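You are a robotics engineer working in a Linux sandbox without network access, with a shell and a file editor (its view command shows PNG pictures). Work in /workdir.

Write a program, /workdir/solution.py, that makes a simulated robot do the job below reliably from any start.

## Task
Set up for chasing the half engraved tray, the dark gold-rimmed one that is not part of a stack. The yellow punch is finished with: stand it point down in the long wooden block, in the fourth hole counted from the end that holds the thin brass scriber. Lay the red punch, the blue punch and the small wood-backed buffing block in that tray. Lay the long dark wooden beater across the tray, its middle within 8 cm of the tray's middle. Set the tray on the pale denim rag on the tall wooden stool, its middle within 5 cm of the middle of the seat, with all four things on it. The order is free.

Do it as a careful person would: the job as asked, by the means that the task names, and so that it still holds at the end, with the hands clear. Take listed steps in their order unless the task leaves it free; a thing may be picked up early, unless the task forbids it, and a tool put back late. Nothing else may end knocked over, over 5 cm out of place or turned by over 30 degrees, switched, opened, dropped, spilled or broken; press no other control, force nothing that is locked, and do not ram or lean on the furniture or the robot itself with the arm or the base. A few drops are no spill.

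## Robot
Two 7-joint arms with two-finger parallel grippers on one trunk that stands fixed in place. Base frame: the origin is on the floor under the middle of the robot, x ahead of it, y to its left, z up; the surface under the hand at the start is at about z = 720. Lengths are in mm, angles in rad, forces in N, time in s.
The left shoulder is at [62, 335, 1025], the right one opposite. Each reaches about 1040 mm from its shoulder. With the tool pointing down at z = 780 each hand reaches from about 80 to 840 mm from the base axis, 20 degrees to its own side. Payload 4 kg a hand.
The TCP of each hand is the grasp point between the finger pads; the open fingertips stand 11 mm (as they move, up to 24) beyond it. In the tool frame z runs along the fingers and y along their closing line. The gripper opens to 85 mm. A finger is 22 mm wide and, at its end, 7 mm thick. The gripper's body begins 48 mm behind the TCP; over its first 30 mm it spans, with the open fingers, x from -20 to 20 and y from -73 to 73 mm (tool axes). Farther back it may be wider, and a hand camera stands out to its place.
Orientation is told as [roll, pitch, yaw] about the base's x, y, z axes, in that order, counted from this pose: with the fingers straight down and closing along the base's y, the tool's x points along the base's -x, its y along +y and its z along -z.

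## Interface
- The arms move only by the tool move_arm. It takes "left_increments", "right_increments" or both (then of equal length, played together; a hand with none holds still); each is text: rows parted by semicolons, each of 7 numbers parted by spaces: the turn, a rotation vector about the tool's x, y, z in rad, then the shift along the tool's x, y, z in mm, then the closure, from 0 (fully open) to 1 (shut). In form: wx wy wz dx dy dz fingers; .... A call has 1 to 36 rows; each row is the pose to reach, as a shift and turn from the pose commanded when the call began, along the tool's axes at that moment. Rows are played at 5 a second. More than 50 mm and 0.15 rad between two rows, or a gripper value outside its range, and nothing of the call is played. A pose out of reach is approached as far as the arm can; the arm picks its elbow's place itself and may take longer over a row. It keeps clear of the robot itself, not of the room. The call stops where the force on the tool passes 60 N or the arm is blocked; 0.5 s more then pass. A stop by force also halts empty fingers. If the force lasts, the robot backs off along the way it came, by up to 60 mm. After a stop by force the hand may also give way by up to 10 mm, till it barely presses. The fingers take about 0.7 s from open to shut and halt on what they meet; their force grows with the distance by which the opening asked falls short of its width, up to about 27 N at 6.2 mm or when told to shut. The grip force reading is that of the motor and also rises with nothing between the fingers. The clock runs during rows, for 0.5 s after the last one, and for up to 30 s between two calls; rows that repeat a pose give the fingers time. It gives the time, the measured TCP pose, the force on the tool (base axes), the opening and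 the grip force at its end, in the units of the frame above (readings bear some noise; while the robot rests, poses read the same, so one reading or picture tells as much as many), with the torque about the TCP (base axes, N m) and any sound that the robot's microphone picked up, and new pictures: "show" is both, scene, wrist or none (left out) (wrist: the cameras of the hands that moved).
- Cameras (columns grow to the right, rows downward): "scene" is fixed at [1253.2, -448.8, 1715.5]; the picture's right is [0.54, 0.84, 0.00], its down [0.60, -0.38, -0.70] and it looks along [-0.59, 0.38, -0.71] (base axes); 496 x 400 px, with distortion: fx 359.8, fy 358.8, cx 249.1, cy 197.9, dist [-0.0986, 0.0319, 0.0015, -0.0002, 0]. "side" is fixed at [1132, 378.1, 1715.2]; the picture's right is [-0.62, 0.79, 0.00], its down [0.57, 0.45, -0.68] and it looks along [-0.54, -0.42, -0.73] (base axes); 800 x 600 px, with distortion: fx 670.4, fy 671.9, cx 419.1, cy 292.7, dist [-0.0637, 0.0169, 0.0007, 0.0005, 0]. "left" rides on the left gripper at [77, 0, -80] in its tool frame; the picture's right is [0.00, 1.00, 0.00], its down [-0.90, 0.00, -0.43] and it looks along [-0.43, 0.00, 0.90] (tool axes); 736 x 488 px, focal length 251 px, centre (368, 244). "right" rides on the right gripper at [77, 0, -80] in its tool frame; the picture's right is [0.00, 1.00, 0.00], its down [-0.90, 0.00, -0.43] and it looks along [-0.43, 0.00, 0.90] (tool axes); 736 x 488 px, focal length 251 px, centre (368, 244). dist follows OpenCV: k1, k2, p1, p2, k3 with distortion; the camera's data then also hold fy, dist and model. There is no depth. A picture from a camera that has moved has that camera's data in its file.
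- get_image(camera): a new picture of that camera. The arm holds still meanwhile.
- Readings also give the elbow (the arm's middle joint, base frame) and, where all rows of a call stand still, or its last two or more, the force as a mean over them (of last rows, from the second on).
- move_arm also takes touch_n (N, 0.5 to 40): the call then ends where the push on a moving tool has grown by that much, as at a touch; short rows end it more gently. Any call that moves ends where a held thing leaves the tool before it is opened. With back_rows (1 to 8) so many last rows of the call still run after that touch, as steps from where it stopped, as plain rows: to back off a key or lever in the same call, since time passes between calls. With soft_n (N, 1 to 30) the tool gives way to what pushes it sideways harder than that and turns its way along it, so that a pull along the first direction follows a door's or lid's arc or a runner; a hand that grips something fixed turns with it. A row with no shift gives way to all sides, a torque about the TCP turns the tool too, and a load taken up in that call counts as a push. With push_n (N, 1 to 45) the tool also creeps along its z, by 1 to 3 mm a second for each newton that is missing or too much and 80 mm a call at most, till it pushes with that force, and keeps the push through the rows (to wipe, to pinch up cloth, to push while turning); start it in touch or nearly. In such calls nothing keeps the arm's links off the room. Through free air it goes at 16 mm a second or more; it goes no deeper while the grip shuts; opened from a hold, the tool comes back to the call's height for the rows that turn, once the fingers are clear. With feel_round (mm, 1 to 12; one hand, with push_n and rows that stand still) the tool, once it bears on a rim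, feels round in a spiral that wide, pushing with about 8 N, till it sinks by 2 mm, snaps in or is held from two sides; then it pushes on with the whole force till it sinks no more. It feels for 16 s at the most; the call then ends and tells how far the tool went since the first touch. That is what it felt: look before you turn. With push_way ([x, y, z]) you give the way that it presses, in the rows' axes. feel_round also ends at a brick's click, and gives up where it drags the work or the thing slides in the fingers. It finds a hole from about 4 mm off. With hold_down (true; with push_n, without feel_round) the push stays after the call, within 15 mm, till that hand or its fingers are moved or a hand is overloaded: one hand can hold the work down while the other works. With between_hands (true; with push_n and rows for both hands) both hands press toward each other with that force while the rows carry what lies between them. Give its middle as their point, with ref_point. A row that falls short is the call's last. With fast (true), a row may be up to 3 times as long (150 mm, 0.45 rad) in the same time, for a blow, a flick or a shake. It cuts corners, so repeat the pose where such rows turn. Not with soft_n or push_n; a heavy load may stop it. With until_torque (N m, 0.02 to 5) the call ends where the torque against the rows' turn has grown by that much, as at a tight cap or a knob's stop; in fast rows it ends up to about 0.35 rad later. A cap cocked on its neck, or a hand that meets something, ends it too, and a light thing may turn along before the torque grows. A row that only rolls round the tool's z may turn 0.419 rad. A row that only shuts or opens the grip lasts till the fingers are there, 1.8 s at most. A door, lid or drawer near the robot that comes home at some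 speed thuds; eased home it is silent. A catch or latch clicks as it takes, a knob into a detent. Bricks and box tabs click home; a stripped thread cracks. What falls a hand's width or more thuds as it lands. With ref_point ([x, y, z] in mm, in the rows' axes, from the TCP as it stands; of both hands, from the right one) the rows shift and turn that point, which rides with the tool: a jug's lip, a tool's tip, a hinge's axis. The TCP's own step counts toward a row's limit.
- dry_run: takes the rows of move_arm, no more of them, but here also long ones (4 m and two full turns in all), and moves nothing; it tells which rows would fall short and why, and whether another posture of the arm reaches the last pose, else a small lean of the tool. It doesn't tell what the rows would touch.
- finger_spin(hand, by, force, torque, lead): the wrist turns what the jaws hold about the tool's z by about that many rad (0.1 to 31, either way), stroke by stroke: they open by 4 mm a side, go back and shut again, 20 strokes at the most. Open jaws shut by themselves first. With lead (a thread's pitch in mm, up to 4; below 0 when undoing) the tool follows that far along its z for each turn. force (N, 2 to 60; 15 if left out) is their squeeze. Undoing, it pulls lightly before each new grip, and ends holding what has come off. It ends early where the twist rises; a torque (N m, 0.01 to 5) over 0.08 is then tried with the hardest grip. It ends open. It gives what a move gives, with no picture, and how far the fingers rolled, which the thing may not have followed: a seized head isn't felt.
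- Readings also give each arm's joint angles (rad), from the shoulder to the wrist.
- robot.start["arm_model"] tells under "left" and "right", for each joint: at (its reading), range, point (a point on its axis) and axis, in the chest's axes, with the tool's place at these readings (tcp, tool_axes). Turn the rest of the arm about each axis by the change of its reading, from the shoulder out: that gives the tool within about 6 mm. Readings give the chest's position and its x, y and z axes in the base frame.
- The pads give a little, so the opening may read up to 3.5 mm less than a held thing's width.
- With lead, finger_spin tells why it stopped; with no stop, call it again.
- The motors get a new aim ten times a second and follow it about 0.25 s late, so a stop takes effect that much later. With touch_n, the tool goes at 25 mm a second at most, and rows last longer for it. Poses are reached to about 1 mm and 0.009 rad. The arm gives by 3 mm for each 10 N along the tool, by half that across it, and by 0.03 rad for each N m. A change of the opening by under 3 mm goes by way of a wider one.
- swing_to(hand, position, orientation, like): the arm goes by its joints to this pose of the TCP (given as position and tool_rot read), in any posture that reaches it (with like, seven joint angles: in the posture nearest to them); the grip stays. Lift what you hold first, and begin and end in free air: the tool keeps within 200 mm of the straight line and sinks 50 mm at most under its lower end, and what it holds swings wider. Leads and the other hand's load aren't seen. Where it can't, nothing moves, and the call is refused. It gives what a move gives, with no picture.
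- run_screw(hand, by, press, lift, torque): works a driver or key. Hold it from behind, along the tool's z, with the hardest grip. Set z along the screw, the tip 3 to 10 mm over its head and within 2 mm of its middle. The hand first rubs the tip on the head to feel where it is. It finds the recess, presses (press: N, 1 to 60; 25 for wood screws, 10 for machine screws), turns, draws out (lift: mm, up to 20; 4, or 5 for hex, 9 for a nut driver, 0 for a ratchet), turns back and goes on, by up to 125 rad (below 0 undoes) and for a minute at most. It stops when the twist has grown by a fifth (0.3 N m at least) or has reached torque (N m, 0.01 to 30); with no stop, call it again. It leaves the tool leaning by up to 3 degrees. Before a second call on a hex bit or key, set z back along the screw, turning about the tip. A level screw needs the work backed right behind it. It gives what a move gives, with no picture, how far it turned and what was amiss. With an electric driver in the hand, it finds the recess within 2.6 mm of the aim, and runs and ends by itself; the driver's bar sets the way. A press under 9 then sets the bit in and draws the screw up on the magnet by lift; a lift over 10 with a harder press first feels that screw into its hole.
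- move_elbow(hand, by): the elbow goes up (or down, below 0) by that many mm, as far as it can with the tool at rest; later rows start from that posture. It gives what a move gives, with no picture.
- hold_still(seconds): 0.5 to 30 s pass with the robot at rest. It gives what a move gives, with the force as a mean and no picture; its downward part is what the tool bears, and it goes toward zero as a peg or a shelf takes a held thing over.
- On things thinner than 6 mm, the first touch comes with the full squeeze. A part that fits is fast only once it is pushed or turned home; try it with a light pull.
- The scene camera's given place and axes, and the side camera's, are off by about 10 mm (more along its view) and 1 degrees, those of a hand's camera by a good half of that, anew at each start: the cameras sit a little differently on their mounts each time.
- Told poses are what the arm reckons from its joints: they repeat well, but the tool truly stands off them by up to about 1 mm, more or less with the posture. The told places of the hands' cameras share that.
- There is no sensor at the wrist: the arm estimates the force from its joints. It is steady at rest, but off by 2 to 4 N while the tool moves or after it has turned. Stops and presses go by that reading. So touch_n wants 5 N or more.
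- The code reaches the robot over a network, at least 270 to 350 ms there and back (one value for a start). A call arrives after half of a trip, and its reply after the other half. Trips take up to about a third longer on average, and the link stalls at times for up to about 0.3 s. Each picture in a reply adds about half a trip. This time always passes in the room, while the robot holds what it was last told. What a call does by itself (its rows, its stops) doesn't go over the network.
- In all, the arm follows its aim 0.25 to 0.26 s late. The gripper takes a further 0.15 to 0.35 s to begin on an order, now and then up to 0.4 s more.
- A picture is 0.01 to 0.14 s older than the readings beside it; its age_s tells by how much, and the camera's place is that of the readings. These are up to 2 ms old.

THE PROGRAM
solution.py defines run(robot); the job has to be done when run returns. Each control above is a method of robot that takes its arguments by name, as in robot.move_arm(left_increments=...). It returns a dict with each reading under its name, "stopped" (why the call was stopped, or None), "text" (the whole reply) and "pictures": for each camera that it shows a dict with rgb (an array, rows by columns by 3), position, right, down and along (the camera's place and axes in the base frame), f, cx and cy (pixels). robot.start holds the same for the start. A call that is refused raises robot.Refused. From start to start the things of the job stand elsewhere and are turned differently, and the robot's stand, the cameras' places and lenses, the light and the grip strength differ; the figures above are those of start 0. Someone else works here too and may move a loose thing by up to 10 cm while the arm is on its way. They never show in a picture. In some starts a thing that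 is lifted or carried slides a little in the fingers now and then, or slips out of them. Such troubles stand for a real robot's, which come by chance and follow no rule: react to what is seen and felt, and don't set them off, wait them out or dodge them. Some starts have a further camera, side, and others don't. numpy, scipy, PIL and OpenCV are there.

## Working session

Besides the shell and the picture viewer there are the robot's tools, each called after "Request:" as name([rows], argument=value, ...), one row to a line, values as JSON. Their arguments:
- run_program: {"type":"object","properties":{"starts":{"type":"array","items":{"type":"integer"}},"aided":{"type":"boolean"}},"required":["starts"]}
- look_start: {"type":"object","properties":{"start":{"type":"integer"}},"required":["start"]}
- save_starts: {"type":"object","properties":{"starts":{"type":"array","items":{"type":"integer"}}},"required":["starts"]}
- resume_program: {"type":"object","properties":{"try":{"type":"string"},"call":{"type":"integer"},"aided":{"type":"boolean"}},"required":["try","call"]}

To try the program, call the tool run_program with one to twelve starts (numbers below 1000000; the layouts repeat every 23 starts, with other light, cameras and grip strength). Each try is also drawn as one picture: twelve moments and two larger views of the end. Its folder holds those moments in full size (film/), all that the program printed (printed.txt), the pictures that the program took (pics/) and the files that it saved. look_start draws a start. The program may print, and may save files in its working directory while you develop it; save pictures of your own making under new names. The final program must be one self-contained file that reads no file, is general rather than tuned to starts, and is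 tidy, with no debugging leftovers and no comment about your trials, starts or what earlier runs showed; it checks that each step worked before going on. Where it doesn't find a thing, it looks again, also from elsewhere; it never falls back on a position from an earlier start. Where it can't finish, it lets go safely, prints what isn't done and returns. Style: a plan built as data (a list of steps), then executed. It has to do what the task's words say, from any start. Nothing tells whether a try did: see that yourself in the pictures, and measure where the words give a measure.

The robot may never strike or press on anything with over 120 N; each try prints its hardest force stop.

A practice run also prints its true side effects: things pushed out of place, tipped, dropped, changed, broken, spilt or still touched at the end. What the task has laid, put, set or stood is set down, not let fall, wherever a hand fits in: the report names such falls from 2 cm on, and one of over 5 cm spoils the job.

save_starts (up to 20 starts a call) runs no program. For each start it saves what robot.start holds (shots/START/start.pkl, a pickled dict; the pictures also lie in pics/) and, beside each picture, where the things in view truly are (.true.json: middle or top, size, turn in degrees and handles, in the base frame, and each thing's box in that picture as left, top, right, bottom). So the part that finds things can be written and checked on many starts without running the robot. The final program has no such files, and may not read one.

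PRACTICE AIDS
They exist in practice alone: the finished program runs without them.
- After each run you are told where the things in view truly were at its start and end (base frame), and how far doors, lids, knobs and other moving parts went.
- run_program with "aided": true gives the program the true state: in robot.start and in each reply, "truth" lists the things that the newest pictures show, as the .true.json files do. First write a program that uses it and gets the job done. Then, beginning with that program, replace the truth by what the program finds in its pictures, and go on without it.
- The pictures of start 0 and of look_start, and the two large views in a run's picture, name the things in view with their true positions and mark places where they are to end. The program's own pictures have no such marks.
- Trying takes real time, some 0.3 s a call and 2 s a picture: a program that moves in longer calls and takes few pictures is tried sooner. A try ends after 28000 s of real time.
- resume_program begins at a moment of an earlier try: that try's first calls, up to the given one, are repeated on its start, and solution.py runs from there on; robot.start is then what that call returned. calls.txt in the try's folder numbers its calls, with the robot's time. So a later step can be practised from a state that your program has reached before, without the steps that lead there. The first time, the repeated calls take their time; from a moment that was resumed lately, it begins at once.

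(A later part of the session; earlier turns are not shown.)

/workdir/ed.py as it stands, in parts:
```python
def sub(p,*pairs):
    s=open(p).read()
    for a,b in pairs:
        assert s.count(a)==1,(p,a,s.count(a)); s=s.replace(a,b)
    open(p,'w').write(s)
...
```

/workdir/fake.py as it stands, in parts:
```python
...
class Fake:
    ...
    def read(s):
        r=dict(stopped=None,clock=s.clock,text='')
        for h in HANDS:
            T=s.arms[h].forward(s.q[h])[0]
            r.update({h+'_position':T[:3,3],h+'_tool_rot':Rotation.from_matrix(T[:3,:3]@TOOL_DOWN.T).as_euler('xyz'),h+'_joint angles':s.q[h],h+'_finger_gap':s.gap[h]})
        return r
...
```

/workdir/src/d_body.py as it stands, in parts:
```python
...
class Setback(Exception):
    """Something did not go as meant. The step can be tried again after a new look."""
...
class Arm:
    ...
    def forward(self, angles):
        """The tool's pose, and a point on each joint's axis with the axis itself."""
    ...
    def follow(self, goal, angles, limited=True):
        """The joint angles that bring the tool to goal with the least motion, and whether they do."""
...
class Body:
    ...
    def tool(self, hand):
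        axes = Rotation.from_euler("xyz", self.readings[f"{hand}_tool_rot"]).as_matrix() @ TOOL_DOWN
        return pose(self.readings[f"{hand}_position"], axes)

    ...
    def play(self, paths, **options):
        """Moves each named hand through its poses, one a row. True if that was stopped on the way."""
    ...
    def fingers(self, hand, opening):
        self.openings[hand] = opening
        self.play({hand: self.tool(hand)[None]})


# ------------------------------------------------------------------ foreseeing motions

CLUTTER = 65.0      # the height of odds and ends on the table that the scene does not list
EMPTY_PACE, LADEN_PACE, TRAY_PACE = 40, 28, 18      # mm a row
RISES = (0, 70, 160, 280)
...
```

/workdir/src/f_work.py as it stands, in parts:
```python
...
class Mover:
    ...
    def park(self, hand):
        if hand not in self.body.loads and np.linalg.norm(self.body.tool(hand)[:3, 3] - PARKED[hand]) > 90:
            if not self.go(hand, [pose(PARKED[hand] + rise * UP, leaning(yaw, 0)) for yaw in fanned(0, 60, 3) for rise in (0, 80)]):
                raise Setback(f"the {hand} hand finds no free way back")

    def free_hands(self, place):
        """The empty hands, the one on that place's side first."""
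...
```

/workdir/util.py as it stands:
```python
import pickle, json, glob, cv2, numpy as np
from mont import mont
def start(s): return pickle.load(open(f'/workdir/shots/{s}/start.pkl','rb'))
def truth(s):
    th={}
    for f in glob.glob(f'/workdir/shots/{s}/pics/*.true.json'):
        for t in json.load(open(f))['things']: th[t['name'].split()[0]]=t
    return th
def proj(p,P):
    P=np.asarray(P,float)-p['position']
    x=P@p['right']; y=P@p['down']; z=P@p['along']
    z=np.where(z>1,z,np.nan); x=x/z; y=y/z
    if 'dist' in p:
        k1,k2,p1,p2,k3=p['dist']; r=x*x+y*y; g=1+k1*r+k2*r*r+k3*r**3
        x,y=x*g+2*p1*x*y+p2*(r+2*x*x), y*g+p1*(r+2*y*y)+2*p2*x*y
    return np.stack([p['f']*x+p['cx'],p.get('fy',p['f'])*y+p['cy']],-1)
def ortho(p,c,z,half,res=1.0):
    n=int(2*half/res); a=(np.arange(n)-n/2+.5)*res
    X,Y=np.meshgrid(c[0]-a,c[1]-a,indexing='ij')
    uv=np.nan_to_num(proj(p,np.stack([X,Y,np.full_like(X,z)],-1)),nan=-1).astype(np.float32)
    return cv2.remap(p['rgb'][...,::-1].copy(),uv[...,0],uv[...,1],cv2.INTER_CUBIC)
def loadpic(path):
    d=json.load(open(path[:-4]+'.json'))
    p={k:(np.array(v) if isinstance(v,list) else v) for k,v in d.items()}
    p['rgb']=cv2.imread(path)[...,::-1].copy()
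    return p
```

```bash
cd /workdir; sed -n 250,660p src/f_work.py
```

```text
        grasp, supports = T @ grip.tool, self.supports(grip.kind, T)
        if not planner.arm.spans(way_out(grasp)[:4]).all():
            return -np.inf
        room = planner.room(way_out(shifted(grasp, 4 * UP))[:6], hand_spheres(grip.opening), supports)
        return room if standing(T) else min(room, planner.room(grasp[None], grip.thing(), supports))

    def bringings(self, planner, grip, start, angles, aims):
        """Aims that the held thing can be brought to, each with the route to a pose above it."""
        def routes(grasp):
            for above in (shifted(grasp, height * UP) for height in ABOVE):
                onward = np.concatenate([straight(above, grasp, 40), way_out(grasp)[1:4]])
                for route in planner.routes(start, above, angles, grip):
                    if planner.trace(onward, route.angles) is not None:
                        yield route

        for aim in itertools.islice(by_room(aims, lambda aim: self.room_to_put(planner, aim, grip)), 6):
            if route := next(routes(aim @ grip.tool), None):
                yield aim, route

    def plan_taking(self, hand, name, goal, alone=False):
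        """A frame of the thing and a grip that serve the goal, with the hand's route to the hover; or None."""
        scene, body = self.scene, self.body
        aims, start = goal.aims(scene, name), body.tool(hand)
        empty, laden = self.planner(hand, alone=alone), self.planner(hand, [name], alone)
        options = [(T, grip) for grip in grips(scene.kinds[name], scene.poses[name], aims[0])
                   if empty.arm.spans(np.array(aims) @ grip.tool).any()
                   for T in frames(name, scene.poses[name], empty.arm.shoulder)]
        at_hand = [(T, grip) for T, grip in options if alike(start, hover(T @ grip.tool), 20, 7)]
        for some in (at_hand, options):
            for T, grip in itertools.islice(by_room(some, lambda option: self.room_to_take(laden, *option)), 12):
                grasp = T @ grip.tool
                lifted = shifted(grasp, LIFT * UP)
                for route in empty.routes(start, hover(grasp), body.angles(hand)):
                    angles = laden.trace(np.concatenate([way_out(grasp)[::-1], straight(grasp, lifted, 25)]), route.angles)
                    if angles is not None and next(self.bringings(laden, grip, lifted, angles, aims), None):
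                        return T, grip, route
        return None

    def lower(self, hand, goal, beyond):
        """Lowers the tool toward goal, and a little beyond, until it touches. Gives its height over goal."""
        body = self.body
        if body.tool(hand)[2, 3] < goal[2, 3] + 12 or not body.line(hand, shifted(goal, 8 * UP), 5, touch_n=GUARD_N):
            body.line(hand, shifted(goal, -beyond * UP), 2, touch_n=TOUCH_N)
        return body.tool(hand)[2, 3] - goal[2, 3]

    def withdraw(self, hand, opening):
        """Opens the fingers and takes the hand away from what is between them."""
        body = self.body
        body.fingers(hand, opening)
        grasp = body.tool(hand)
        rise = [hover(grasp)] if body.arms[hand].spans(hover(grasp)) else []
        body.play({hand: np.concatenate([straight(grasp, entry(grasp), 10), *(straight(entry(grasp), T, 25) for T in rise)])})

    def close_on(self, hand, T, grip):
        """Brings the open fingers round the thing and shuts them. False if they did not get it."""
        body, grasp = self.body, T @ grip.tool
        if body.line(hand, entry(grasp), 20):
            return False
        if grip.name in PUNCHES and not standing(T):
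            # The pads reach a lying punch's middle only just above the ground, so that is felt for.
            if body.line(hand, shifted(grasp, 9 * UP), 5, touch_n=GUARD_N) or self.lower(hand, grasp, 10) > 5:
                return False
            body.line(hand, shifted(body.tool(hand), 2.3 * UP), 5)
        elif body.line(hand, grasp, 5, touch_n=GUARD_N) and not alike(body.tool(hand), grasp, 6, 5):
            return False
        body.fingers(hand, SHUT)
        return any(abs(body.gap(hand) - width) < min(6, 0.7 * width) for width in (grip.width, *np.multiply(grip.kind.half, 2)))

    def take(self, name, goal):
        """Picks the thing up in a way that serves the goal. Gives the hand, or None if there is no such way."""
        scene, body = self.scene, self.body
        # A standing punch is held from the side, for which the farther arm has more room.
        sideways = standing(scene.poses[name]) or standing(goal.aims(scene, name)[0])
        for hand in self.free_hands(scene.place(name))[::-1 if sideways else 1]:
            if self.plan_taking(hand, name, goal, alone=True):
                self.park(other(hand))
                if plan := self.plan_taking(hand, name, goal):
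                    break
        else:
            return None
        _, grip, route = plan
        body.openings[hand] = grip.opening
        self.travel({hand: route.path})
        self.refresh(body.view(hand), [name])
        plan = scene.knows(name) and self.plan_taking(hand, name, goal)
        if not plan or not alike(body.tool(hand), hover(plan[0] @ plan[1].tool), 20, 7):
            raise Setback(f"the {name} is not where it was seen before")
        T, grip, _ = plan
        body.openings[hand] = grip.opening
        if not self.close_on(hand, T, grip):
            scene.doubtful.add(name)
            self.withdraw(hand, grip.opening)
            raise Setback(f"the fingers did not get the {name}")
        grip = replace(grip, width=body.gap(hand), opening=min(body.gap(hand) + grip.opening - grip.width, OPEN))
        body.loads[hand] = Load(grip, T)
        del scene.poses[name]
        body.line(hand, shifted(body.tool(hand), LIFT * UP), 12)
        return hand

    def unload(self, hand, T):
        """Notes that the hand's load has gone to the pose T, which a look has yet to confirm."""
        name = self.body.loads.pop(hand).grip.name
        self.scene.poses[name] = T
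        self.scene.doubtful.add(name)

    def carry_to(self, hand, goal):
        """Brings the load above an aim of the goal, confirmed by a picture from there. Gives that aim."""
        scene, body, grip = self.scene, self.body, self.body.loads[hand].grip
        for looks in range(4):
            aims, start = goal.aims(scene, grip.name), body.tool(hand)
            below = [aim for aim in aims if any(alike(start, shifted(aim @ grip.tool, height * UP), 9, 5) for height in ABOVE)]
            for some in (below, aims):
                choices = list(itertools.islice(self.bringings(self.planner(hand), grip, start, body.angles(hand), some), 2))
                if choices:
                    break
            else:
                raise Setback(f"there is no free way for the {grip.name}")
            aim, route = min(choices, key=lambda choice: choice[1].cost() + 0.2 * (choice is not choices[0]))
            if looks and some is below:
                return aim
            self.travel({hand: route.path})
            if goal.support is None:
                return aim
            self.refresh(body.view(hand), [goal.support])
            self.search(goal.support)
            if goal.support == BLOCK and not scene.block_read:
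                raise Setback("the block is not where it was seen before")
        raise Setback(f"the place for the {grip.name} keeps changing")

    def set_down(self, hand, grasp):
        """Lowers the load until it rests. False if that was not with the tool at about the pose grasp."""
        height = self.lower(hand, grasp, 16)
        if height > 8:      # an end that hangs low touches first
            height = self.lower(hand, grasp, 16)
        return -14 < height < 16

    def insert(self, hand, aim):
        """Lowers the held punch into the hole, feeling for the way in. False if it does not go in."""
        body, grasp = self.body, aim @ self.body.loads[hand].grip.tool

        def probe(trial):
            """Goes over to the trial just above where the tool is, then down. Gives the height it stops at."""
            height = min(body.tool(hand)[2, 3] - grasp[2, 3] + 4, HOLE_DEPTH + 12)
            body.line(hand, shifted(body.tool(hand), 4 * UP), 5)
            body.line(hand, shifted(trial, height * UP), 12)
            body.line(hand, shifted(trial, -6 * UP), 2.5, touch_n=TOUCH_N)
            return body.tool(hand)[2, 3] - grasp[2, 3]

        # A punch that has turned in the fingers has its point farther out or in.
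        for outward, aside in ((0, 0), (7, 0), (-7, 0), (0, 5), (0, -5), (14, 0), (-14, 0), (21, 0), (-21, 0)):
            mouth = shifted(grasp, aim[:3, :3] @ (0, aside, outward))
            first = probe(mouth)
            if first < HOLE_DEPTH - 12:
                break
        else:
            return False
        # With the point in, the sleeve may still catch on the hole's edge.
        height = first
        for angle in np.arange(8) * 135:
            if height < max(3.5, first - 6):
                break
            height = probe(shifted(mouth, 2.8 * heading(angle)))
        return height < 18

    def put(self, hand, goal):
        body, grip = self.body, self.body.loads[hand].grip
        aim = self.carry_to(hand, goal)
        if not (self.insert(hand, aim) if standing(aim) else self.set_down(hand, aim @ grip.tool)):
            body.line(hand, shifted(body.tool(hand), 50 * UP), 8)
            raise Setback(f"the {grip.name} did not come to rest where it should")
        self.unload(hand, aim)
        self.scene.fallen.discard(grip.name)
        self.withdraw(hand, grip.opening)

    def empty_hands(self):
        """Sets down what the hands still hold, and notes what has slipped from them."""
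        scene, body = self.scene, self.body
        for hand, load in list(body.loads.items()):
            grip = load.grip
            for goal in (Back(load.origin), Aside()):
                if hand in body.loads and grip.fills(body.gap(hand)):
                    with contextlib.suppress(Setback):
                        self.put(hand, goal)
            if hand in body.loads:
                T = body.tool(hand) @ inverse(grip.tool)
                T = scene.resting(grip.kind, vec(*T[:2, 3], bearing(T[:3, 0]))[None])[0]
                self.unload(hand, T)
                scene.fallen.add(grip.name)
                if grip.fills(body.gap(hand)):
                    self.lower(hand, pose((*body.tool(hand)[:2, 3], TABLE), body.tool(hand)[:3, :3]), 0)
                    self.withdraw(hand, grip.opening)

    def bring(self, name, goal):
        """Brings a thing to its goal, or to a free place if no grip serves both ends. False if neither can be done."""
        for stage in (goal, Aside()):
            if hand := self.take(name, stage):
                self.put(hand, stage)
                return True
        return False

    def perform(self, name, goal):
        """One try at a step: makes sure where things are, moves the thing, and looks at the result."""
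        scene = self.scene
        self.search(goal.support)
        self.search(name)
        if not scene.block_read:
            self.study_block()
        if not is_done(scene, name, goal):
            if not self.bring(name, goal):
                raise Impasse(f"no hand can bring the {name} to its place")
            self.refresh(self.look_at(name), [name])


class Porter(Worker):
    """Also carries the tray, which takes both hands."""

    def flight(self, start, aim):
        """A free, level path for the laden tray from start to above aim, or None."""
        scene, laden = self.scene, [TRAY, *self.scene.riders()]
        outline = np.vstack([carry_spheres(inverse(start) @ scene.poses[name], scene.kinds[name].body) for name in laden])
        planner, top = self.planner("left", laden, alone=True), max(start[2, 3], aim[2, 3]) + TRAY_LIFT
        for aside in ((40, 0), (0, 0), (-50, -30), (-100, -60)):
            path = np.concatenate([start[None], sweep(start, start[:3, 3] + 24 * UP, 6)])
            for place, yaw in ((start[:2, 3] + aside, 0), (aim[:2, 3], np.radians(bearing(aim[:3, 0])))):
                path = np.concatenate([path, sweep(path[-1], vec(*place, top), TRAY_PACE, yaw=yaw)])
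            if planner.airy(start, path[1:], outline, 12):
                return path
        return None

    def holds(self, hand, start, flights):
        """For each flight, the best pinch with which the hand can follow it and the route to that pinch; or None."""
        body, options = self.body, pinches(hand)
        empty, beside = self.planner(hand, alone=True), self.planner(hand, [TRAY], alone=True)
        laden = self.planner(hand, [TRAY, *self.scene.riders()], alone=True)

        @functools.cache
        def room(grip):
            return self.room_to_take(beside, start, grip)

        @functools.cache
        def routes(grip):
            return empty.routes(body.tool(hand), lookout(start @ grip.tool), body.angles(hand))

        def whole_way(pinch, flight):
            path = pinch.path(flight, pinch.grip.tool)
            down = shifted(path[-1], -TRAY_LIFT * UP)
            return np.concatenate([way_in(path[0]), path, straight(path[-1], down, 25), way_out(down)[1:4]])

        def best(flight):
            ways = ((pinch, whole_way(pinch, flight)) for pinch in by_room(options, lambda pinch: room(pinch.grip)))
            ways = ((pinch, way) for pinch, way in ways if laden.arm.spans(way).all() and laden.room(way, hand_spheres(22), ["table", SEAT]) > 5)
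            for pinch, way in itertools.islice(ways, 10):
                for route in routes(pinch.grip):
                    if laden.trace(way, route.angles) is not None:
                        return pinch, route
            return None

        return [best(flight) for flight in flights]

    def plan_carrying(self, goal):
        """An aim of the goal and, for each hand, a pinch and the route to it; or None."""
        start = level(self.scene.place(TRAY))
        flights = [(aim, flight) for aim in goal.aims(self.scene, TRAY) if (flight := self.flight(start, aim)) is not None]
        holds = [self.holds(hand, start, [flight for _, flight in flights]) for hand in HANDS]
        plans = [(aim, dict(zip(HANDS, pair))) for (aim, _), *pair in zip(flights, *holds) if all(pair)]
        return min(plans, key=lambda plan: sum(pinch.cost for pinch, _ in plan[1].values()), default=None)

    def pinch(self, hand, grip, route):
        """Closes a hand on the rim, after a look from above it."""
        scene, body, expected = self.scene, self.body, self.scene.place(TRAY)
        body.openings[hand] = grip.opening
        self.travel({hand: route.path})
        self.refresh(body.view(hand), [TRAY])
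        if not scene.knows(TRAY) or flat_distance(scene.place(TRAY), expected) > 12:
            raise Setback("the tray is not where it was seen before")
        if not self.close_on(hand, level(scene.place(TRAY)), grip):
            scene.doubtful.add(TRAY)
            self.withdraw(hand, grip.opening)
            raise Setback("the fingers did not get the tray")

    def fly(self, aim, pinched):
        """Carries the pinched tray to aim and sets it down. If that fails, it goes back down where it came from."""
        scene, body, start = self.scene, self.body, level(self.scene.place(TRAY))
        flight, laden = self.flight(start, aim), [TRAY, *scene.riders()]
        if flight is None:
            raise Setback("there is no free way for the tray")
        paths = {hand: pinch.path(flight, inverse(start) @ body.tool(hand))[1:] for hand, pinch in pinched.items()}
        if any(self.planner(hand, laden, alone=True).trace(path, body.angles(hand)) is None for hand, path in paths.items()):
            raise Setback("an arm could not follow the tray from the posture that it is in")
        body.loads = {hand: Load(pinch.grip, start) for hand, pinch in pinched.items()}
        scene.doubtful.update(laden, PUNCHES)       # the hands pass close by the block, too
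        try:
            self.travel(paths)
            if not self.set_down("left", shifted(body.tool("left"), (aim[2, 3] - flight[-1, 2, 3]) * UP)):
                raise Setback("the tray did not come to rest where it should")
        except Setback:
            if not all(pinch.grip.fills(body.gap(hand)) for hand, pinch in pinched.items()):
                scene.fallen.update(laden)
            body.loads = {}
            reached = np.linalg.norm(paths["left"][:, :3, 3] - body.tool("left")[:3, 3], axis=1).argmin()
            back = {hand: path[reached::-1] for hand, path in paths.items()}
            if not body.play({hand: path[:-10] for hand, path in back.items()}):
                body.play({hand: path[-10:] for hand, path in back.items()}, touch_n=GUARD_N)
            raise
        finally:
            body.loads = {}
        scene.poses.update({name: aim @ inverse(start) @ scene.poses[name] for name in laden})
        scene.fallen.discard(TRAY)

    def drag(self, hand):
        """Slides the tray toward one hand, away from what hems in the other. False if that cannot be done."""
        scene, body, start = self.scene, self.body, level(self.scene.place(TRAY))
        laden = [TRAY, *scene.riders()]
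        empty, beside, free = (self.planner(hand, without) for without in ([], [TRAY], laden))
        options = sorted({pinch.grip for pinch in pinches(hand)}, key=lambda grip: tuple(grip.tool[0, ::-1]))
        for grip in by_room(options, lambda grip: self.room_to_take(beside, start, grip)):
            grasp, pull = start @ grip.tool, 60 * heading(bearing(grip.tool[:3, 3]))
            way = np.concatenate([way_in(grasp), way_out(shifted(grasp, pull))])
            if free.room(shifted(start, pull)[None], KINDS[TRAY].body, ["table"]) > AMPLE_ROOM:
                for route in empty.routes(body.tool(hand), lookout(grasp), body.angles(hand)):
                    if free.trace(way, route.angles) is not None:
                        self.pinch(hand, grip, route)
                        scene.poses.update({name: shifted(scene.poses[name], pull) for name in laden})
                        scene.doubtful.update(laden)
                        body.line(hand, shifted(body.tool(hand), pull), 5, touch_n=3 * GUARD_N)
                        self.withdraw(hand, grip.opening)
                        return True
        return False

    def bring(self, name, goal):
        if name != TRAY:
            return super().bring(name, goal)
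        self.park("right")
        plan, pinched = self.plan_carrying(goal), {}
        if plan is None:
            return flat_distance(self.scene.place(TRAY), self.scene.bare) < 140 and any(map(self.drag, HANDS[::-1]))
        try:
            for hand, (pinch, route) in plan[1].items():
                self.pinch(hand, pinch.grip, route)
                pinched[hand] = pinch
            self.fly(plan[0], pinched)
        finally:
            for hand, pinch in reversed(pinched.items()):
                self.withdraw(hand, pinch.grip.opening)
        return True


# ------------------------------------------------------------------ the job

# The blue punch leaves the block first, to make room for the fingers at the fourth hole.
PLAN = [
    (BLUE, InTray(aside=-90)),
    (YELLOW, InHole(number=4)),
    (RED, InTray(aside=-48)),
    (BUFFER, InTray(aside=72)),
    (BEATER, AcrossTray(within=60)),
    (TRAY, OnSeat(within=35)),
]
ATTEMPTS = 12


def is_done(scene, name, goal):
    """A thing that fell is not done even where it fell into its place: it is to be set down there."""
    return scene.knows(name) and scene.knows(goal.support) and name not in scene.fallen and goal.met(scene, name)


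def attempt(worker, action, *arguments):
    """Runs an action. Gives None, or the setback after telling it and emptying the hands."""
    try:
        return action(*arguments)
    except Setback as setback:
        print(f"Setback: {setback}.")
        with contextlib.suppress(Setback):
            worker.empty_hands()
        return setback


def execute(worker, plan):
    """Always takes up the first step that is not done. One that is at an impasse even after a fresh look
    waits until another is done."""
    scene, attempts, impasses = worker.scene, collections.Counter(), collections.Counter()
    while steps := [(name, goal) for name, goal in plan
                    if not is_done(scene, name, goal) and attempts[name] < ATTEMPTS and impasses[name] < 2]:
        name, goal = steps[0]
        attempts[name] += 1
        if isinstance(attempt(worker, worker.perform, name, goal), Impasse):
            impasses[name] += 1
            scene.doubtful.add(name)
        elif is_done(scene, name, goal):
            impasses.clear()


def run(robot):
    worker = Porter(robot)
    if any(attempt(worker, worker.survey) is None for _ in range(2)):
        execute(worker, PLAN)
    for hand in HANDS:
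        attempt(worker, worker.park, hand)
    left_over = [f"Not done: the {name} was not seen to {goal.words}." for name, goal in PLAN if not is_done(worker.scene, name, goal)]
    print("\n".join(left_over) or "Done.")
```

```bash
cd /workdir; cat fake.py log.py
```

```text
import glob, sys, time, pickle
exec(''.join(open(f).read() for f in sorted(glob.glob('/workdir/src/[a-f]_*.py'))))
from util import truth, start
np.set_printoptions(precision=2,suppress=True,linewidth=170)
class Fake:
    class Refused(Exception): pass
    def __init__(s,n):
        s.start=start(n); s.arms={h:Arm(s.start,h) for h in HANDS}; s.q={h:vec(*s.start[h+'_joint angles']) for h in HANDS}
        for a in s.arms.values(): a.limits=a.limits+np.outer(JOINT_MARGINS,(-1,1))*0.7
        s.gap={h:85. for h in HANDS}; s.clock=0; s.calls=0; s.width=0; s.start=dict(s.start,**s.read()); s.qs=[]
    def read(s):
        r=dict(stopped=None,clock=s.clock,text='')
        for h in HANDS:
            T=s.arms[h].forward(s.q[h])[0]
            r.update({h+'_position':T[:3,3],h+'_tool_rot':Rotation.from_matrix(T[:3,:3]@TOOL_DOWN.T).as_euler('xyz'),h+'_joint angles':s.q[h],h+'_finger_gap':s.gap[h]})
        return r
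    def move_arm(s,touch_n=None,**kw):
        s.calls+=1
        for h in HANDS:
            if h+'_increments' in kw:
                rows=np.array([r.split() for r in kw[h+'_increments'].split(';')],float); T0=s.arms[h].forward(s.q[h])[0]; prev=np.eye(4)
                for r in rows:
                    D=pose(r[3:6],turn(r[:3])); assert alike(prev,D,50,8.59),(prev,D); prev=D
                    q,ok=s.arms[h].follow(T0@D,s.q[h])
                    if not ok: LOG.append('LIMIT')
                    s.q[h]=q
                s.gap[h]=max(85*(1-r[6]),s.width if r[6]==1 else 0); dt=0.2*len(rows)+0.85
        s.clock+=dt
        return s.read()
def setup(w,n,jig=None):
    sc=w.scene; T=truth(n); C=vec(*T['half']['centre'])
    sc.poses={TRAY:level(C),BLOCK:level(C+(0,300,0),90),YELLOW:level(T['yellow']['centre'],0),RED:level(C+(-188,220,-14.5),0),BLUE:upright(C+(0,360,35),0),
      BUFFER:level(T['felt']['centre'],T['felt']['yaw']),BEATER:level(T['wooden']['centre'],T['wooden']['yaw']),SEAT:level(C+(402,222,335),28)}
    sc.seat_half=(190,115); sc.stacks=[vec(C[0]+133,C[1]+625,1010)]; sc.block_read=True; sc.bare=C
    sc.tools=[pose((-100,0,21-34),turn(np.radians([0,10,0])))@upright((0,0,79),0),upright((-60,0,39),0)]
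    if jig: jig(sc)
class W(Porter):
    def survey(s):
        list(s.outlooks(OUTLOOKS))
        setup(s,N,JIG); s.look(s.scene.place(SEAT),380); s.look(s.scene.place(BLOCK),290,-50)
    def refresh(s,view,sought=()): s.scene.doubtful.clear()
    def spot(s,name,*a): s.scene.doubtful.discard(name); return True
    def lower(s,hand,goal,beyond): s.body.line(hand,goal,5); return 0
    def close_on(s,hand,T,grip):
        s.body.robot.width=grip.width; r=Worker.close_on(s,hand,T,grip); z=s.body.tool(hand)[:3,2]
        if grip.name!=TRAY: LOG.append('%s %s az%.0f/l%.0f'%(grip.name[:4],hand[0],bearing(s.body.tool(hand)[:3,0] if z[2]<-0.99 else z),np.degrees(np.arccos(min(1,-z[2])))))
        if VERB: print('  take',LOG[-1],T[:3,3],s.body.angles(hand),'t=%.0f cpu=%.1f'%(s.body.robot.clock,time.time()-T0))
        return r
    def unload(s,hand,T):
        z=s.body.tool(hand)[:3,2]; pass
        LOG.append('>%.0f'%bearing(s.body.tool(hand)[:3,0] if z[2]<-0.99 else z))
        if VERB: print('  put ',T[:3,3],LOG[-1],carry(inverse(level(s.scene.place(TRAY),bearing(s.scene.place(TRAY)))),T[:3,3]) if TRAY in s.scene.poses else '',s.body.angles(hand),'t=%.0f cpu=%.1f'%(s.body.robot.clock,time.time()-T0))
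        Worker.unload(s,hand,T)
    def plan_carrying(s,goal):
        t=time.time(); r=Porter.plan_carrying(s,goal)
        def d(p):
            T=p.grip.tool; side=bearing(T[:3,3]); L=about('z',-side)@T[:3,:3]
            return 'side%.0f/sk%.0f/sw%.0f/%s'%(side,np.degrees(np.arcsin(-L[1,2])),np.degrees(np.linalg.norm(p.swivel)),'out' if L[0,0]>0.01 else 'in' if L[0,0]<-0.01 else 'y%+.0f'%L[1,0])
        LOG.append('[%.0fs d=%.0f %s]'%(time.time()-t,bearing(r[0][:3,0]),' '.join(d(p) for p,_ in r[1].values())) if r else 'NOPLAN'); return r
Body.view=lambda *a:1
RealWorker=Worker
def go(n,jig=None,verb=False):
    global N,JIG,VERB,LOG,T0,Worker
    N,JIG,VERB,LOG,T0=n,jig,verb,[],time.time(); r=Fake(n)
    g=dict(globals(),Porter=W); import types; types.FunctionType(run.__code__,g)(r)
    print(n,'t=%.0f calls=%d cpu=%.0f'%(r.clock,r.calls,time.time()-T0),*LOG)
if __name__=='__main__':
    a=list(map(int,sys.argv[1:]))
    for n in a: go(n,verb=len(a)==1)


# ---- development logging (not part of the final program)
import time as _time, pickle as _pickle
np.set_printoptions(precision=1, suppress=True, linewidth=200)
_LOG = open('log.txt', 'w', buffering=1)
_KEY = {YELLOW: 'yellow', RED: 'red', BLUE: 'blue', BUFFER: 'felt', BEATER: 'wooden', TRAY: 'half'}
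_S = dict(truth={}, calls=0, views=[])
def _log(*a): print(*a, file=_LOG)
def _truth(r):
    T = r.get('truth')
    if T:
        T = T['things'] if isinstance(T, dict) else T
        _S['truth'] = {t['name'].split()[0]: t for t in T}
class _Spy:
    def __init__(s, robot): s.r = robot; s.start = robot.start; s.Refused = robot.Refused; _truth(robot.start)
    def get_image(s, **kw):
        r = s.r.get_image(**kw); _S['calls'] += 1; _truth(r)
        _log('  #%d pic %s' % (_S['calls'], kw['camera']), *['%s%s/%s/%s' % (k[:3], np.array(t['centre']), t.get('yaw'), t.get('tilt')) for k, t in _S['truth'].items() if 'centre' in t and k in _KEY.values()]); return r
    def __getattr__(s, name):
        def call(**kw):
            r = getattr(s.r, name)(**kw); _S['calls'] += 1
            extra = [l for l in r['text'].split('\n') if l and not l.startswith(('clock', 'left_', 'right_', 'chest'))]
            for h in [kw['hand']] if 'hand' in kw else [h for h in HANDS if h + '_increments' in kw]:
              _log('  #%d %s t=%.0f %s n=%d%s p=%s F=%s gap=%.1f gf=%.0f q=%s %s' % (_S['calls'], name[:4], r['clock'], h[0], kw.get(h + '_increments', '').count(';') + 1, ' touch' if 'touch_n' in kw else '', np.array(r[h + '_position']), np.array(r[h + '_wrist_force']), r[h + '_finger_gap'], r[h + '_finger_force'], ' '.join('%.2f' % v for v in r[h + '_joint angles']), ' | '.join(e[:90] for e in extra)))
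            return r
        return call
def _wrap(cls, name, before=None, after=None):
    f = getattr(cls, name)
    def g(s, *a, **k):
        if before: before(s, *a, **k)
        try: r = f(s, *a, **k)
        except Setback as e:
            if name in ('perform', 'survey', 'empty_hands'): _log('SETBACK', e)
            raise
        if after: after(s, r, *a, **k)
        return r
    setattr(cls, name, g)
_find = find
def find(scene, name, *a):
    r = _find(scene, name, *a); find.score = r.score if r else 0; return r
def _spot(s, r, name, views, near, reach, *a, **k):
    T = s.scene.poses.get(name); t = _S['truth'].get(_KEY.get(name))
    e = ''
    if r and t and len(views) == 1: e = 'err=%s yaw %.0f' % (T[:3, 3] - t['centre'], (bearing(T[:3, 0]) - t['yaw'] + 90) % 180 - 90 if name in (RED, BUFFER, BEATER) else 0)
    _log('    spot %s %s %.2f %s %s %s' % ('block' if name == BLOCK else name[:6], 'ok' if r else 'MISSING', find.score, T[:3, 3] if r else '', ('standing' if standing(T) else '%.0f' % bearing(T[:3, 0])) if r else '', e))
_wrap(Looker, 'spot', after=_spot)
_wrap(Looker, 'survey', after=lambda s, r: _log('SURVEY seat %s %s stacks %s tools %d mounts %s' % (s.scene.poses.get(SEAT, np.eye(4))[:3, 3], np.array(s.scene.seat_half or 0), s.scene.stacks, len(s.scene.tools), [c.mount * (1, 1, 1, 1e3, 1e3, 1e3) for c in s.body.cameras.values()])))
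_wrap(Worker, 'perform', before=lambda s, n, g: _log('STEP', n, 'cpu=%.0f' % _time.process_time()))
_wrap(Worker, 'empty_hands')
_wrap(Worker, 'close_on', after=lambda s, r, h, T, g: _log('  CLOSE', g.name, r, 'tool-grasp', s.body.tool(h)[:3, 3] - (T @ g.tool)[:3, 3], 'z', s.body.tool(h)[:3, 2] * 100))
_wrap(Worker, 'lower', after=lambda s, r, *a: _log('  LOWER %.1f' % r))
_wrap(Worker, 'carry_to', after=lambda s, r, *a: _log('  AIM', r[:3, 3], '%.0f' % bearing(r[:3, 0])))
_wrap(Worker, 'insert', after=lambda s, r, h, aim: _log('  INSERT', r, s.body.tool(h)[:3, 3] - (aim @ s.body.loads[h].grip.tool)[:3, 3]))
def _travel(s, paths):
    _S['q'] = {}
    for hand, path in paths.items():
        q = s.body.angles(hand)
        for T in path: q, _ = s.body.arms[hand].follow(T, q)
        _S['q'][hand] = q
_wrap(Mover, 'travel', before=_travel, after=lambda s, r, p: _log('  TRAVEL qdiff', *['%.2f' % np.abs(q - s.body.angles(h)).max() for h, q in _S['q'].items()]))
def _pd(p):
    T = p.grip.tool; side = bearing(T[:3, 3]); L = about('z', -side) @ T[:3, :3]
    return 'side%.0f/sk%.0f/sw%.0f' % (side, np.degrees(np.arcsin(-L[1, 2])), np.degrees(np.linalg.norm(p.swivel)))
_wrap(Porter, 'plan_carrying', after=lambda s, r, g: _log('  CARRYPLAN', r and (r[0][:3, 3], '%.0f' % bearing(r[0][:3, 0]), [_pd(p) for p, _ in r[1].values()])))
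_REC = open('rec.pkl', 'wb')
def _view(s, r, hand, picture=None):
    r.index = len(_S['views']); _S['views'].append(1)
    _pickle.dump(('view', dict(index=r.index, hand=hand, blockers=r.blockers.astype(np.float32), truth=dict(_S['truth']), colour=r.camera.table_colour)), _REC); _REC.flush()
_wrap(Body, 'view', after=_view)
def _pre(s, name, views, near, reach, *a, **k):
    c = s.scene
    _pickle.dump(('spot', dict(name=name, views=[v.index for v in views], near=near, reach=reach, mounts={h: k.mount.copy() for h, k in s.body.cameras.items()},
        halves={n: k.half for n, k in c.kinds.items()}, scene={k: v for k, v in vars(c).items() if k != 'kinds'})), _REC); _REC.flush()
_wrap(Looker, 'spot', before=_pre)
_run = run
def run(robot):
    _run(_Spy(robot)); _log('END cpu=%.0f' % _time.process_time())
```

```bash
cd /workdir; cp -r src src_v3; cat ed.py; python - <<'E'
from ed import *
sub(D,('''        self.play({hand: self.tool(hand)[None]})
''','''        self.play({hand: self.tool(hand)[None]})

    def raise_elbow(self, hand):
        """Undoes the sideways drift of the elbow that many moves add up to."""
        with contextlib.suppress(self.robot.Refused):
            self.readings = self.robot.move_elbow(hand=hand, by=200)
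'''))
sub(F,('''                raise Setback(f"the {hand} hand finds no free way back")
''','''                raise Setback(f"the {hand} hand finds no free way back")
            self.body.raise_elbow(hand)
'''))
sub('fake.py',('''    def move_arm(s,''','''    def move_elbow(s,hand,by):
        a=s.arms[hand]; q=s.q[hand]; G=a.forward(q)[0]; z=lambda q:a.forward(q)[1][3][2]; z0=z(q); q0=q
        for _ in range(100):
            T,points,axes=a.forward(q); J=np.vstack([np.cross(axes,T[:3,3]-points).T/300,axes.T]); n=np.linalg.svd(J)[2][-1]
            c=[a.follow(G,np.clip(q+sg*0.04*n,*a.limits.T)) for sg in (-1,1)]; c=[x for x,ok in c if ok and z(x)>z(q)+0.01]
            if not c or z(q)-z0>by: break
            q=max(c,key=z)
        if VERB: print('  elbow',hand,q0,'->',q,'%.0f'%(z(q)-z0))
        s.q[hand]=q; s.clock+=2; return s.read()
    def move_arm(s,'''))
E
python fake.py 11
```

```text
def sub(p,*pairs):
    s=open(p).read()
    for a,b in pairs:
        assert s.count(a)==1,(p,a,s.count(a)); s=s.replace(a,b)
    open(p,'w').write(s)
def between(p,a,b,new):
    s=open(p).read(); i=s.index(a); j=s.index(b,i); open(p,'w').write(s[:i]+new+s[j:])
A,B,C,D,E,F=['src/'+n for n in 'a_geo.py b_view.py c_find.py d_body.py e_goals.py f_work.py'.split()]
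  elbow left [-0.73 -0.01 -0.39  1.69 -0.    1.46  0.34] -> [-0.73 -0.01 -0.39  1.69 -0.    1.46  0.34] 0
  take blue r az42/l64 [480. 310. 776.] [ 1.18  1.08  0.06  1.69 -0.52 -0.76  0.15] t=36 cpu=1.6
  put  [ 470.68 -139.52  737.5 ] >-6 [  0.  -90.   -3.5] [ 0.58  0.72 -0.12  2.25  1.96  0.42  0.45] t=58 cpu=4.2
  elbow right [ 0.05 -0.03  0.38  1.71  0.01  1.46  0.33] -> [ 0.05 -0.03  0.38  1.71  0.01  1.46  0.33] 0
  elbow left [-0.85 -0.   -0.5   1.68 -0.    1.46  0.34] -> [-0.85 -0.   -0.5   1.68 -0.    1.46  0.34] 0
  take yell r az-0/l18 [452. -50. 737.] [ 0.77  0.71 -0.02  2.03  0.94  0.29  1.47] t=96 cpu=5.1
  put  [480. 270. 776.] >20 [-33.15 318.28  35.  ] [ 1.16  1.23 -0.26  1.55 -1.   -1.24  0.46] t=121 cpu=7.1
  elbow right [ 0.83 -0.09  1.09  1.72  0.08  1.46  0.25] -> [ 0.24 -0.03  0.56  1.71  0.02  1.46  0.32] 1
  take red  l az-0/l0 [292.  170.  726.5] [ 0.34  0.65 -0.34  2.39  1.01  0.24 -1.62] t=150 cpu=8.2
  put  [475.03 -97.74 737.5 ] >-6 [  0.  -48.   -3.5] [ 0.48  1.09 -0.68  1.24  0.71  1.04 -1.14] t=161 cpu=8.8
  take buff l az-55/l0 [364. 232. 737.] [ 0.05  0.67 -0.35  2.27  0.77  0.31 -0.12] t=180 cpu=9.5
  put  [487.46  21.61 748.  ] >-6 [ 0. 72.  7.] [ 0.38  0.9  -0.42  1.55  0.47  0.79 -0.89] t=192 cpu=10.1
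  elbow left [-0.82 -0.   -0.48  1.69 -0.    1.46  0.34] -> [-0.82 -0.   -0.48  1.69 -0.    1.46  0.34] 0
  take beat r az15/l0 [ 715. -360.  735.] [ 0.1   1.14  0.39  0.96 -0.4   1.11  0.51] t=212 cpu=10.8
  put  [480. -50. 777.] >-6 [ 0. -0. 36.] [ 0.88  0.8   0.48  1.64 -0.47  0.82 -0.3 ] t=223 cpu=11.2
  elbow right [ 0.54 -0.05  0.84  1.72  0.04  1.46  0.3 ] -> [ 0.25 -0.03  0.57  1.71  0.02  1.46  0.32] 0
  take [2s d=0 side118/sk-10/sw12/out side-90/sk-30/sw6/out] [480. -50. 741.] [-0.37  1.14 -0.51  2.35  0.91 -0.62  2.07] t=248 cpu=13.2
  take [2s d=0 side118/sk-10/sw12/out side-90/sk-30/sw6/out] [480. -50. 741.] [-0.04  1.14  0.35  2.36 -2.01  1.45  2.11] t=258 cpu=13.2
  elbow right [ 0.42 -0.04  0.73  1.72  0.03  1.46  0.31] -> [ 0.25 -0.03  0.57  1.71  0.02  1.46  0.32] 0
  elbow left [-1.63  0.37 -1.73  1.67  0.37  1.53 -0.13] -> [-1.64  0.05 -1.33  1.67  0.05  1.46  0.3 ] 26
Done.
11 t=296 calls=94 cpu=14 blue r az42/l64 >-6 yell r az-0/l18 >20 red  l az-0/l0 >-6 buff l az-55/l0 >-6 beat r az15/l0 >-6 [2s d=0 side118/sk-10/sw12/out side-90/sk-30/sw6/out]
```

```bash
cd /workdir; for r in runs/016* runs/015*; do echo $r; grep -A1 -E "p=\[ *3(49|50|51)\.[0-9]* +-?4(29|30|31)\." $r/log.txt | sed -E 's/ F=.* q=/ q=/' | grep -v '^--' | paste - - | cut -c1-150; done
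```

```text
runs/016_start1
  #68 move t=195 r n=22 p=[ 351.8 -429.4 1100.3] q=0.34 -0.03 0.66 1.71 0.02 1.46 0.32 right joints allow a turn about the tool's z of: [3.316, -3.84]
  #109 move t=292 l n=10 p=[ 349.9  429.1 1100.3] q=-0.32 -0.02 0.01 1.70 -0.00 1.46 0.33 left joints allow a turn about the tool's z of: [2.618, -3.3
  #124 move t=336 r n=4 p=[ 350.6 -430.7 1100.3] q=0.20 -0.03 0.52 1.71 0.02 1.46 0.32 right joints allow a turn about the tool's z of: [3.316, -2.618
  #152 move t=418 l n=12 p=[ 350.9  429.8 1100.1] q=-1.70 0.12 -1.48 1.67 0.12 1.46 0.20 left joints allow a turn about the tool's z of: [3.84, -3.316
runs/016_start13
  #49 move t=151 r n=22 p=[ 350.1 -430.4 1100.3] q=0.37 -0.04 0.69 1.71 0.02 1.46 0.32 right joints allow a turn about the tool's z of: [3.316, -3.84]
  #151 move t=442 l n=15 p=[ 350.5  430.3 1100. ] q=0.00 -0.02 0.33 1.71 0.01 1.46 0.33 left joints allow a turn about the tool's z of: [2.618, -3.316
runs/016_start17
  #89 move t=308 r n=10 p=[ 349.6 -430.7 1100.4] q=-0.14 -0.02 0.20 1.71 0.00 1.46 0.34 right joints allow a turn about the tool's z of: [3.316, -2.61
  #114 move t=385 r n=19 p=[ 349.7 -429.6 1099.9] q=-0.13 -0.02 0.20 1.70 0.00 1.46 0.33 right joints allow a turn about the tool's z of: [3.316, -2.6
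  #159 move t=510 l n=11 p=[ 349.8  429.5 1101.2] q=-0.45 -0.01 -0.11 1.69 0.00 1.46 0.33 left joints allow a turn about the tool's z of: [2.618, -3.3
  #200 move t=634 l n=13 p=[ 349.3  430.4 1099.4] q=-0.59 -0.01 -0.24 1.70 -0.01 1.45 0.35 left joints allow a turn about the tool's z of: [2.618, -3.
runs/016_start20
  #49 move t=147 r n=22 p=[ 349.3 -430.  1100.3] q=0.32 -0.04 0.64 1.72 0.02 1.46 0.32 right joints allow a turn about the tool's z of: [3.316, -2.793
  #84 move t=243 l n=10 p=[ 349.4  430.7 1098. ] q=-0.13 -0.01 0.21 1.71 -0.00 1.46 0.34 left joints allow a turn about the tool's z of: [2.618, -3.31
  #120 move t=345 r n=18 p=[ 349.8 -429.9 1101.6] q=0.64 -0.06 0.94 1.72 0.05 1.46 0.29 right joints allow a turn about the tool's z of: [3.316, -3.84
  #126 move t=364 l n=15 p=[ 350.5  429.5 1100.5] q=-0.06 -0.02 0.27 1.71 0.01 1.46 0.33 left joints allow a turn about the tool's z of: [2.618, -3.31
runs/015_start0
  #73 move t=187 r n=19 p=[ 349.  -429.8 1099.6] q=0.39 -0.04 0.70 1.72 0.02 1.46 0.31 right joints allow a turn about the tool's z of: [3.316, -2.793
  #158 move t=404 r n=17 p=[ 350.8 -431.2 1098.6] q=0.53 -0.05 0.84 1.73 0.03 1.45 0.30 right joints allow a turn about the tool's z of: [3.316, -3.84
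  #161 move t=416 l n=14 p=[ 350.3  430.9 1099.9] q=-0.82 -0.00 -0.48 1.69 0.00 1.45 0.34 left joints allow a turn about the tool's z of: [2.618, -3.3
runs/015_start1
  #97 move t=258 l n=6 p=[ 349.6  429.8 1100. ] q=-0.01 -0.03 0.31 1.71 0.01 1.45 0.32 left joints allow a turn about the tool's z of: [2.618, -3.316]
  #112 move t=301 r n=4 p=[ 350.1 -430.8 1099.3] q=0.15 -0.03 0.48 1.71 0.01 1.46 0.33 right joints allow a turn about the tool's z of: [3.316, -2.618
  #129 move t=347 r n=12 p=[ 350.6 -429.4 1101.6] q=0.05 -0.03 0.37 1.71 0.01 1.46 0.32 right joints allow a turn about the tool's z of: [3.316, -2.61
  #149 move t=405 r n=12 p=[ 349.5 -431.1 1100. ] q=-0.02 -0.03 0.32 1.71 0.00 1.45 0.34 right joints allow a turn about the tool's z of: [3.316, -2.6
  #179 move t=496 r n=12 p=[ 349.4 -429.1 1100.4] q=0.06 -0.03 0.38 1.71 0.01 1.46 0.32 right joints allow a turn about the tool's z of: [3.316, -2.61
runs/015_start13
  #49 move t=149 r n=22 p=[ 351.5 -430.3 1099.4] q=0.33 -0.03 0.65 1.71 0.02 1.46 0.32 right joints allow a turn about the tool's z of: [3.316, -3.84]
  #85 move t=248 l n=11 p=[ 350.8  429.2 1099.9] q=0.30 -0.04 0.61 1.72 0.02 1.45 0.32 left joints allow a turn about the tool's z of: [2.793, -3.316]
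  #98 move t=282 r n=14 p=[ 350.3 -430.2 1100.5] q=0.56 -0.05 0.87 1.72 0.04 1.46 0.30 right joints allow a turn about the tool's z of: [3.316, -3.84]
  #116 move t=331 r n=14 p=[ 350.2 -430.8 1099.8] q=0.44 -0.04 0.76 1.72 0.02 1.45 0.31 right joints allow a turn about the tool's z of: [3.316, -3.84
  #131 move t=363 r n=11 p=[ 350.6 -431.  1099.8] q=0.46 -0.04 0.78 1.72 0.03 1.45 0.31 right joints allow a turn about the tool's z of: [3.316, -3.84
  #146 move t=397 r n=11 p=[ 350.1 -430.9 1098.8] q=0.45 -0.04 0.77 1.72 0.02 1.46 0.32 right joints allow a turn about the tool's z of: [3.316, -3.84
  #161 move t=430 r n=11 p=[ 350.4 -431.3 1099.2] q=0.42 -0.04 0.74 1.72 0.02 1.46 0.32 right joints allow a turn about the tool's z of: [3.316, -3.84
  #176 move t=462 r n=11 p=[ 349.8 -430.2 1100.3] q=0.41 -0.04 0.73 1.72 0.02 1.46 0.31 right joints allow a turn about the tool's z of: [3.316, -2.79
  #191 move t=495 r n=11 p=[ 350.2 -430.5 1100.3] q=0.40 -0.04 0.71 1.72 0.02 1.45 0.31 right joints allow a turn about the tool's z of: [3.316, -2.79
  #221 move t=560 r n=11 p=[ 350.5 -429.1 1100.3] q=0.41 -0.04 0.73 1.72 0.02 1.46 0.30 right joints allow a turn about the tool's z of: [3.316, -2.79
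  #236 move t=593 r n=11 p=[ 349.7 -431.2 1100. ] q=0.43 -0.05 0.75 1.72 0.02 1.45 0.31 right joints allow a turn about the tool's z of: [3.316, -3.84
  #251 move t=626 r n=11 p=[ 349.7 -429.9 1099.5] q=0.11 -0.03 0.44 1.72 0.01 1.45 0.33 right joints allow a turn about the tool's z of: [3.316, -2.61
  #266 move t=660 r n=11 p=[ 351.9 -429.6 1100.5] q=0.09 -0.02 0.42 1.71 0.01 1.46 0.33 right joints allow a turn about the tool's z of: [3.316, -2.61
  #282 move t=697 l n=1 p=[ 350.2  429.6 1099.4] q=0.30 -0.03 0.62 1.71 0.02 1.46 0.32 left joints allow a turn about the tool's z of: [3.84, -3.316]	
  #283 move t=700 r n=11 p=[ 350.2 -429.3 1099.9] q=0.04 -0.03 0.36 1.71 0.01 1.45 0.33 right joints allow a turn about the tool's z of: [3.316, -2.61
runs/015_start3
  #81 move t=217 r n=20 p=[ 349.4 -430.  1098.3] q=0.31 -0.04 0.63 1.72 0.02 1.45 0.32 right joints allow a turn about the tool's z of: [3.316, -3.84]
  #114 move t=298 l n=12 p=[ 350.7  429.9 1099.2] q=-0.33 -0.01 0.02 1.70 -0.01 1.46 0.34 left joints allow a turn about the tool's z of: [2.618, -3.3
  #135 move t=356 r n=13 p=[ 350.7 -430.9 1098.6] q=0.16 -0.03 0.49 1.72 0.01 1.45 0.33 right joints allow a turn about the tool's z of: [3.316, -2.61
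```

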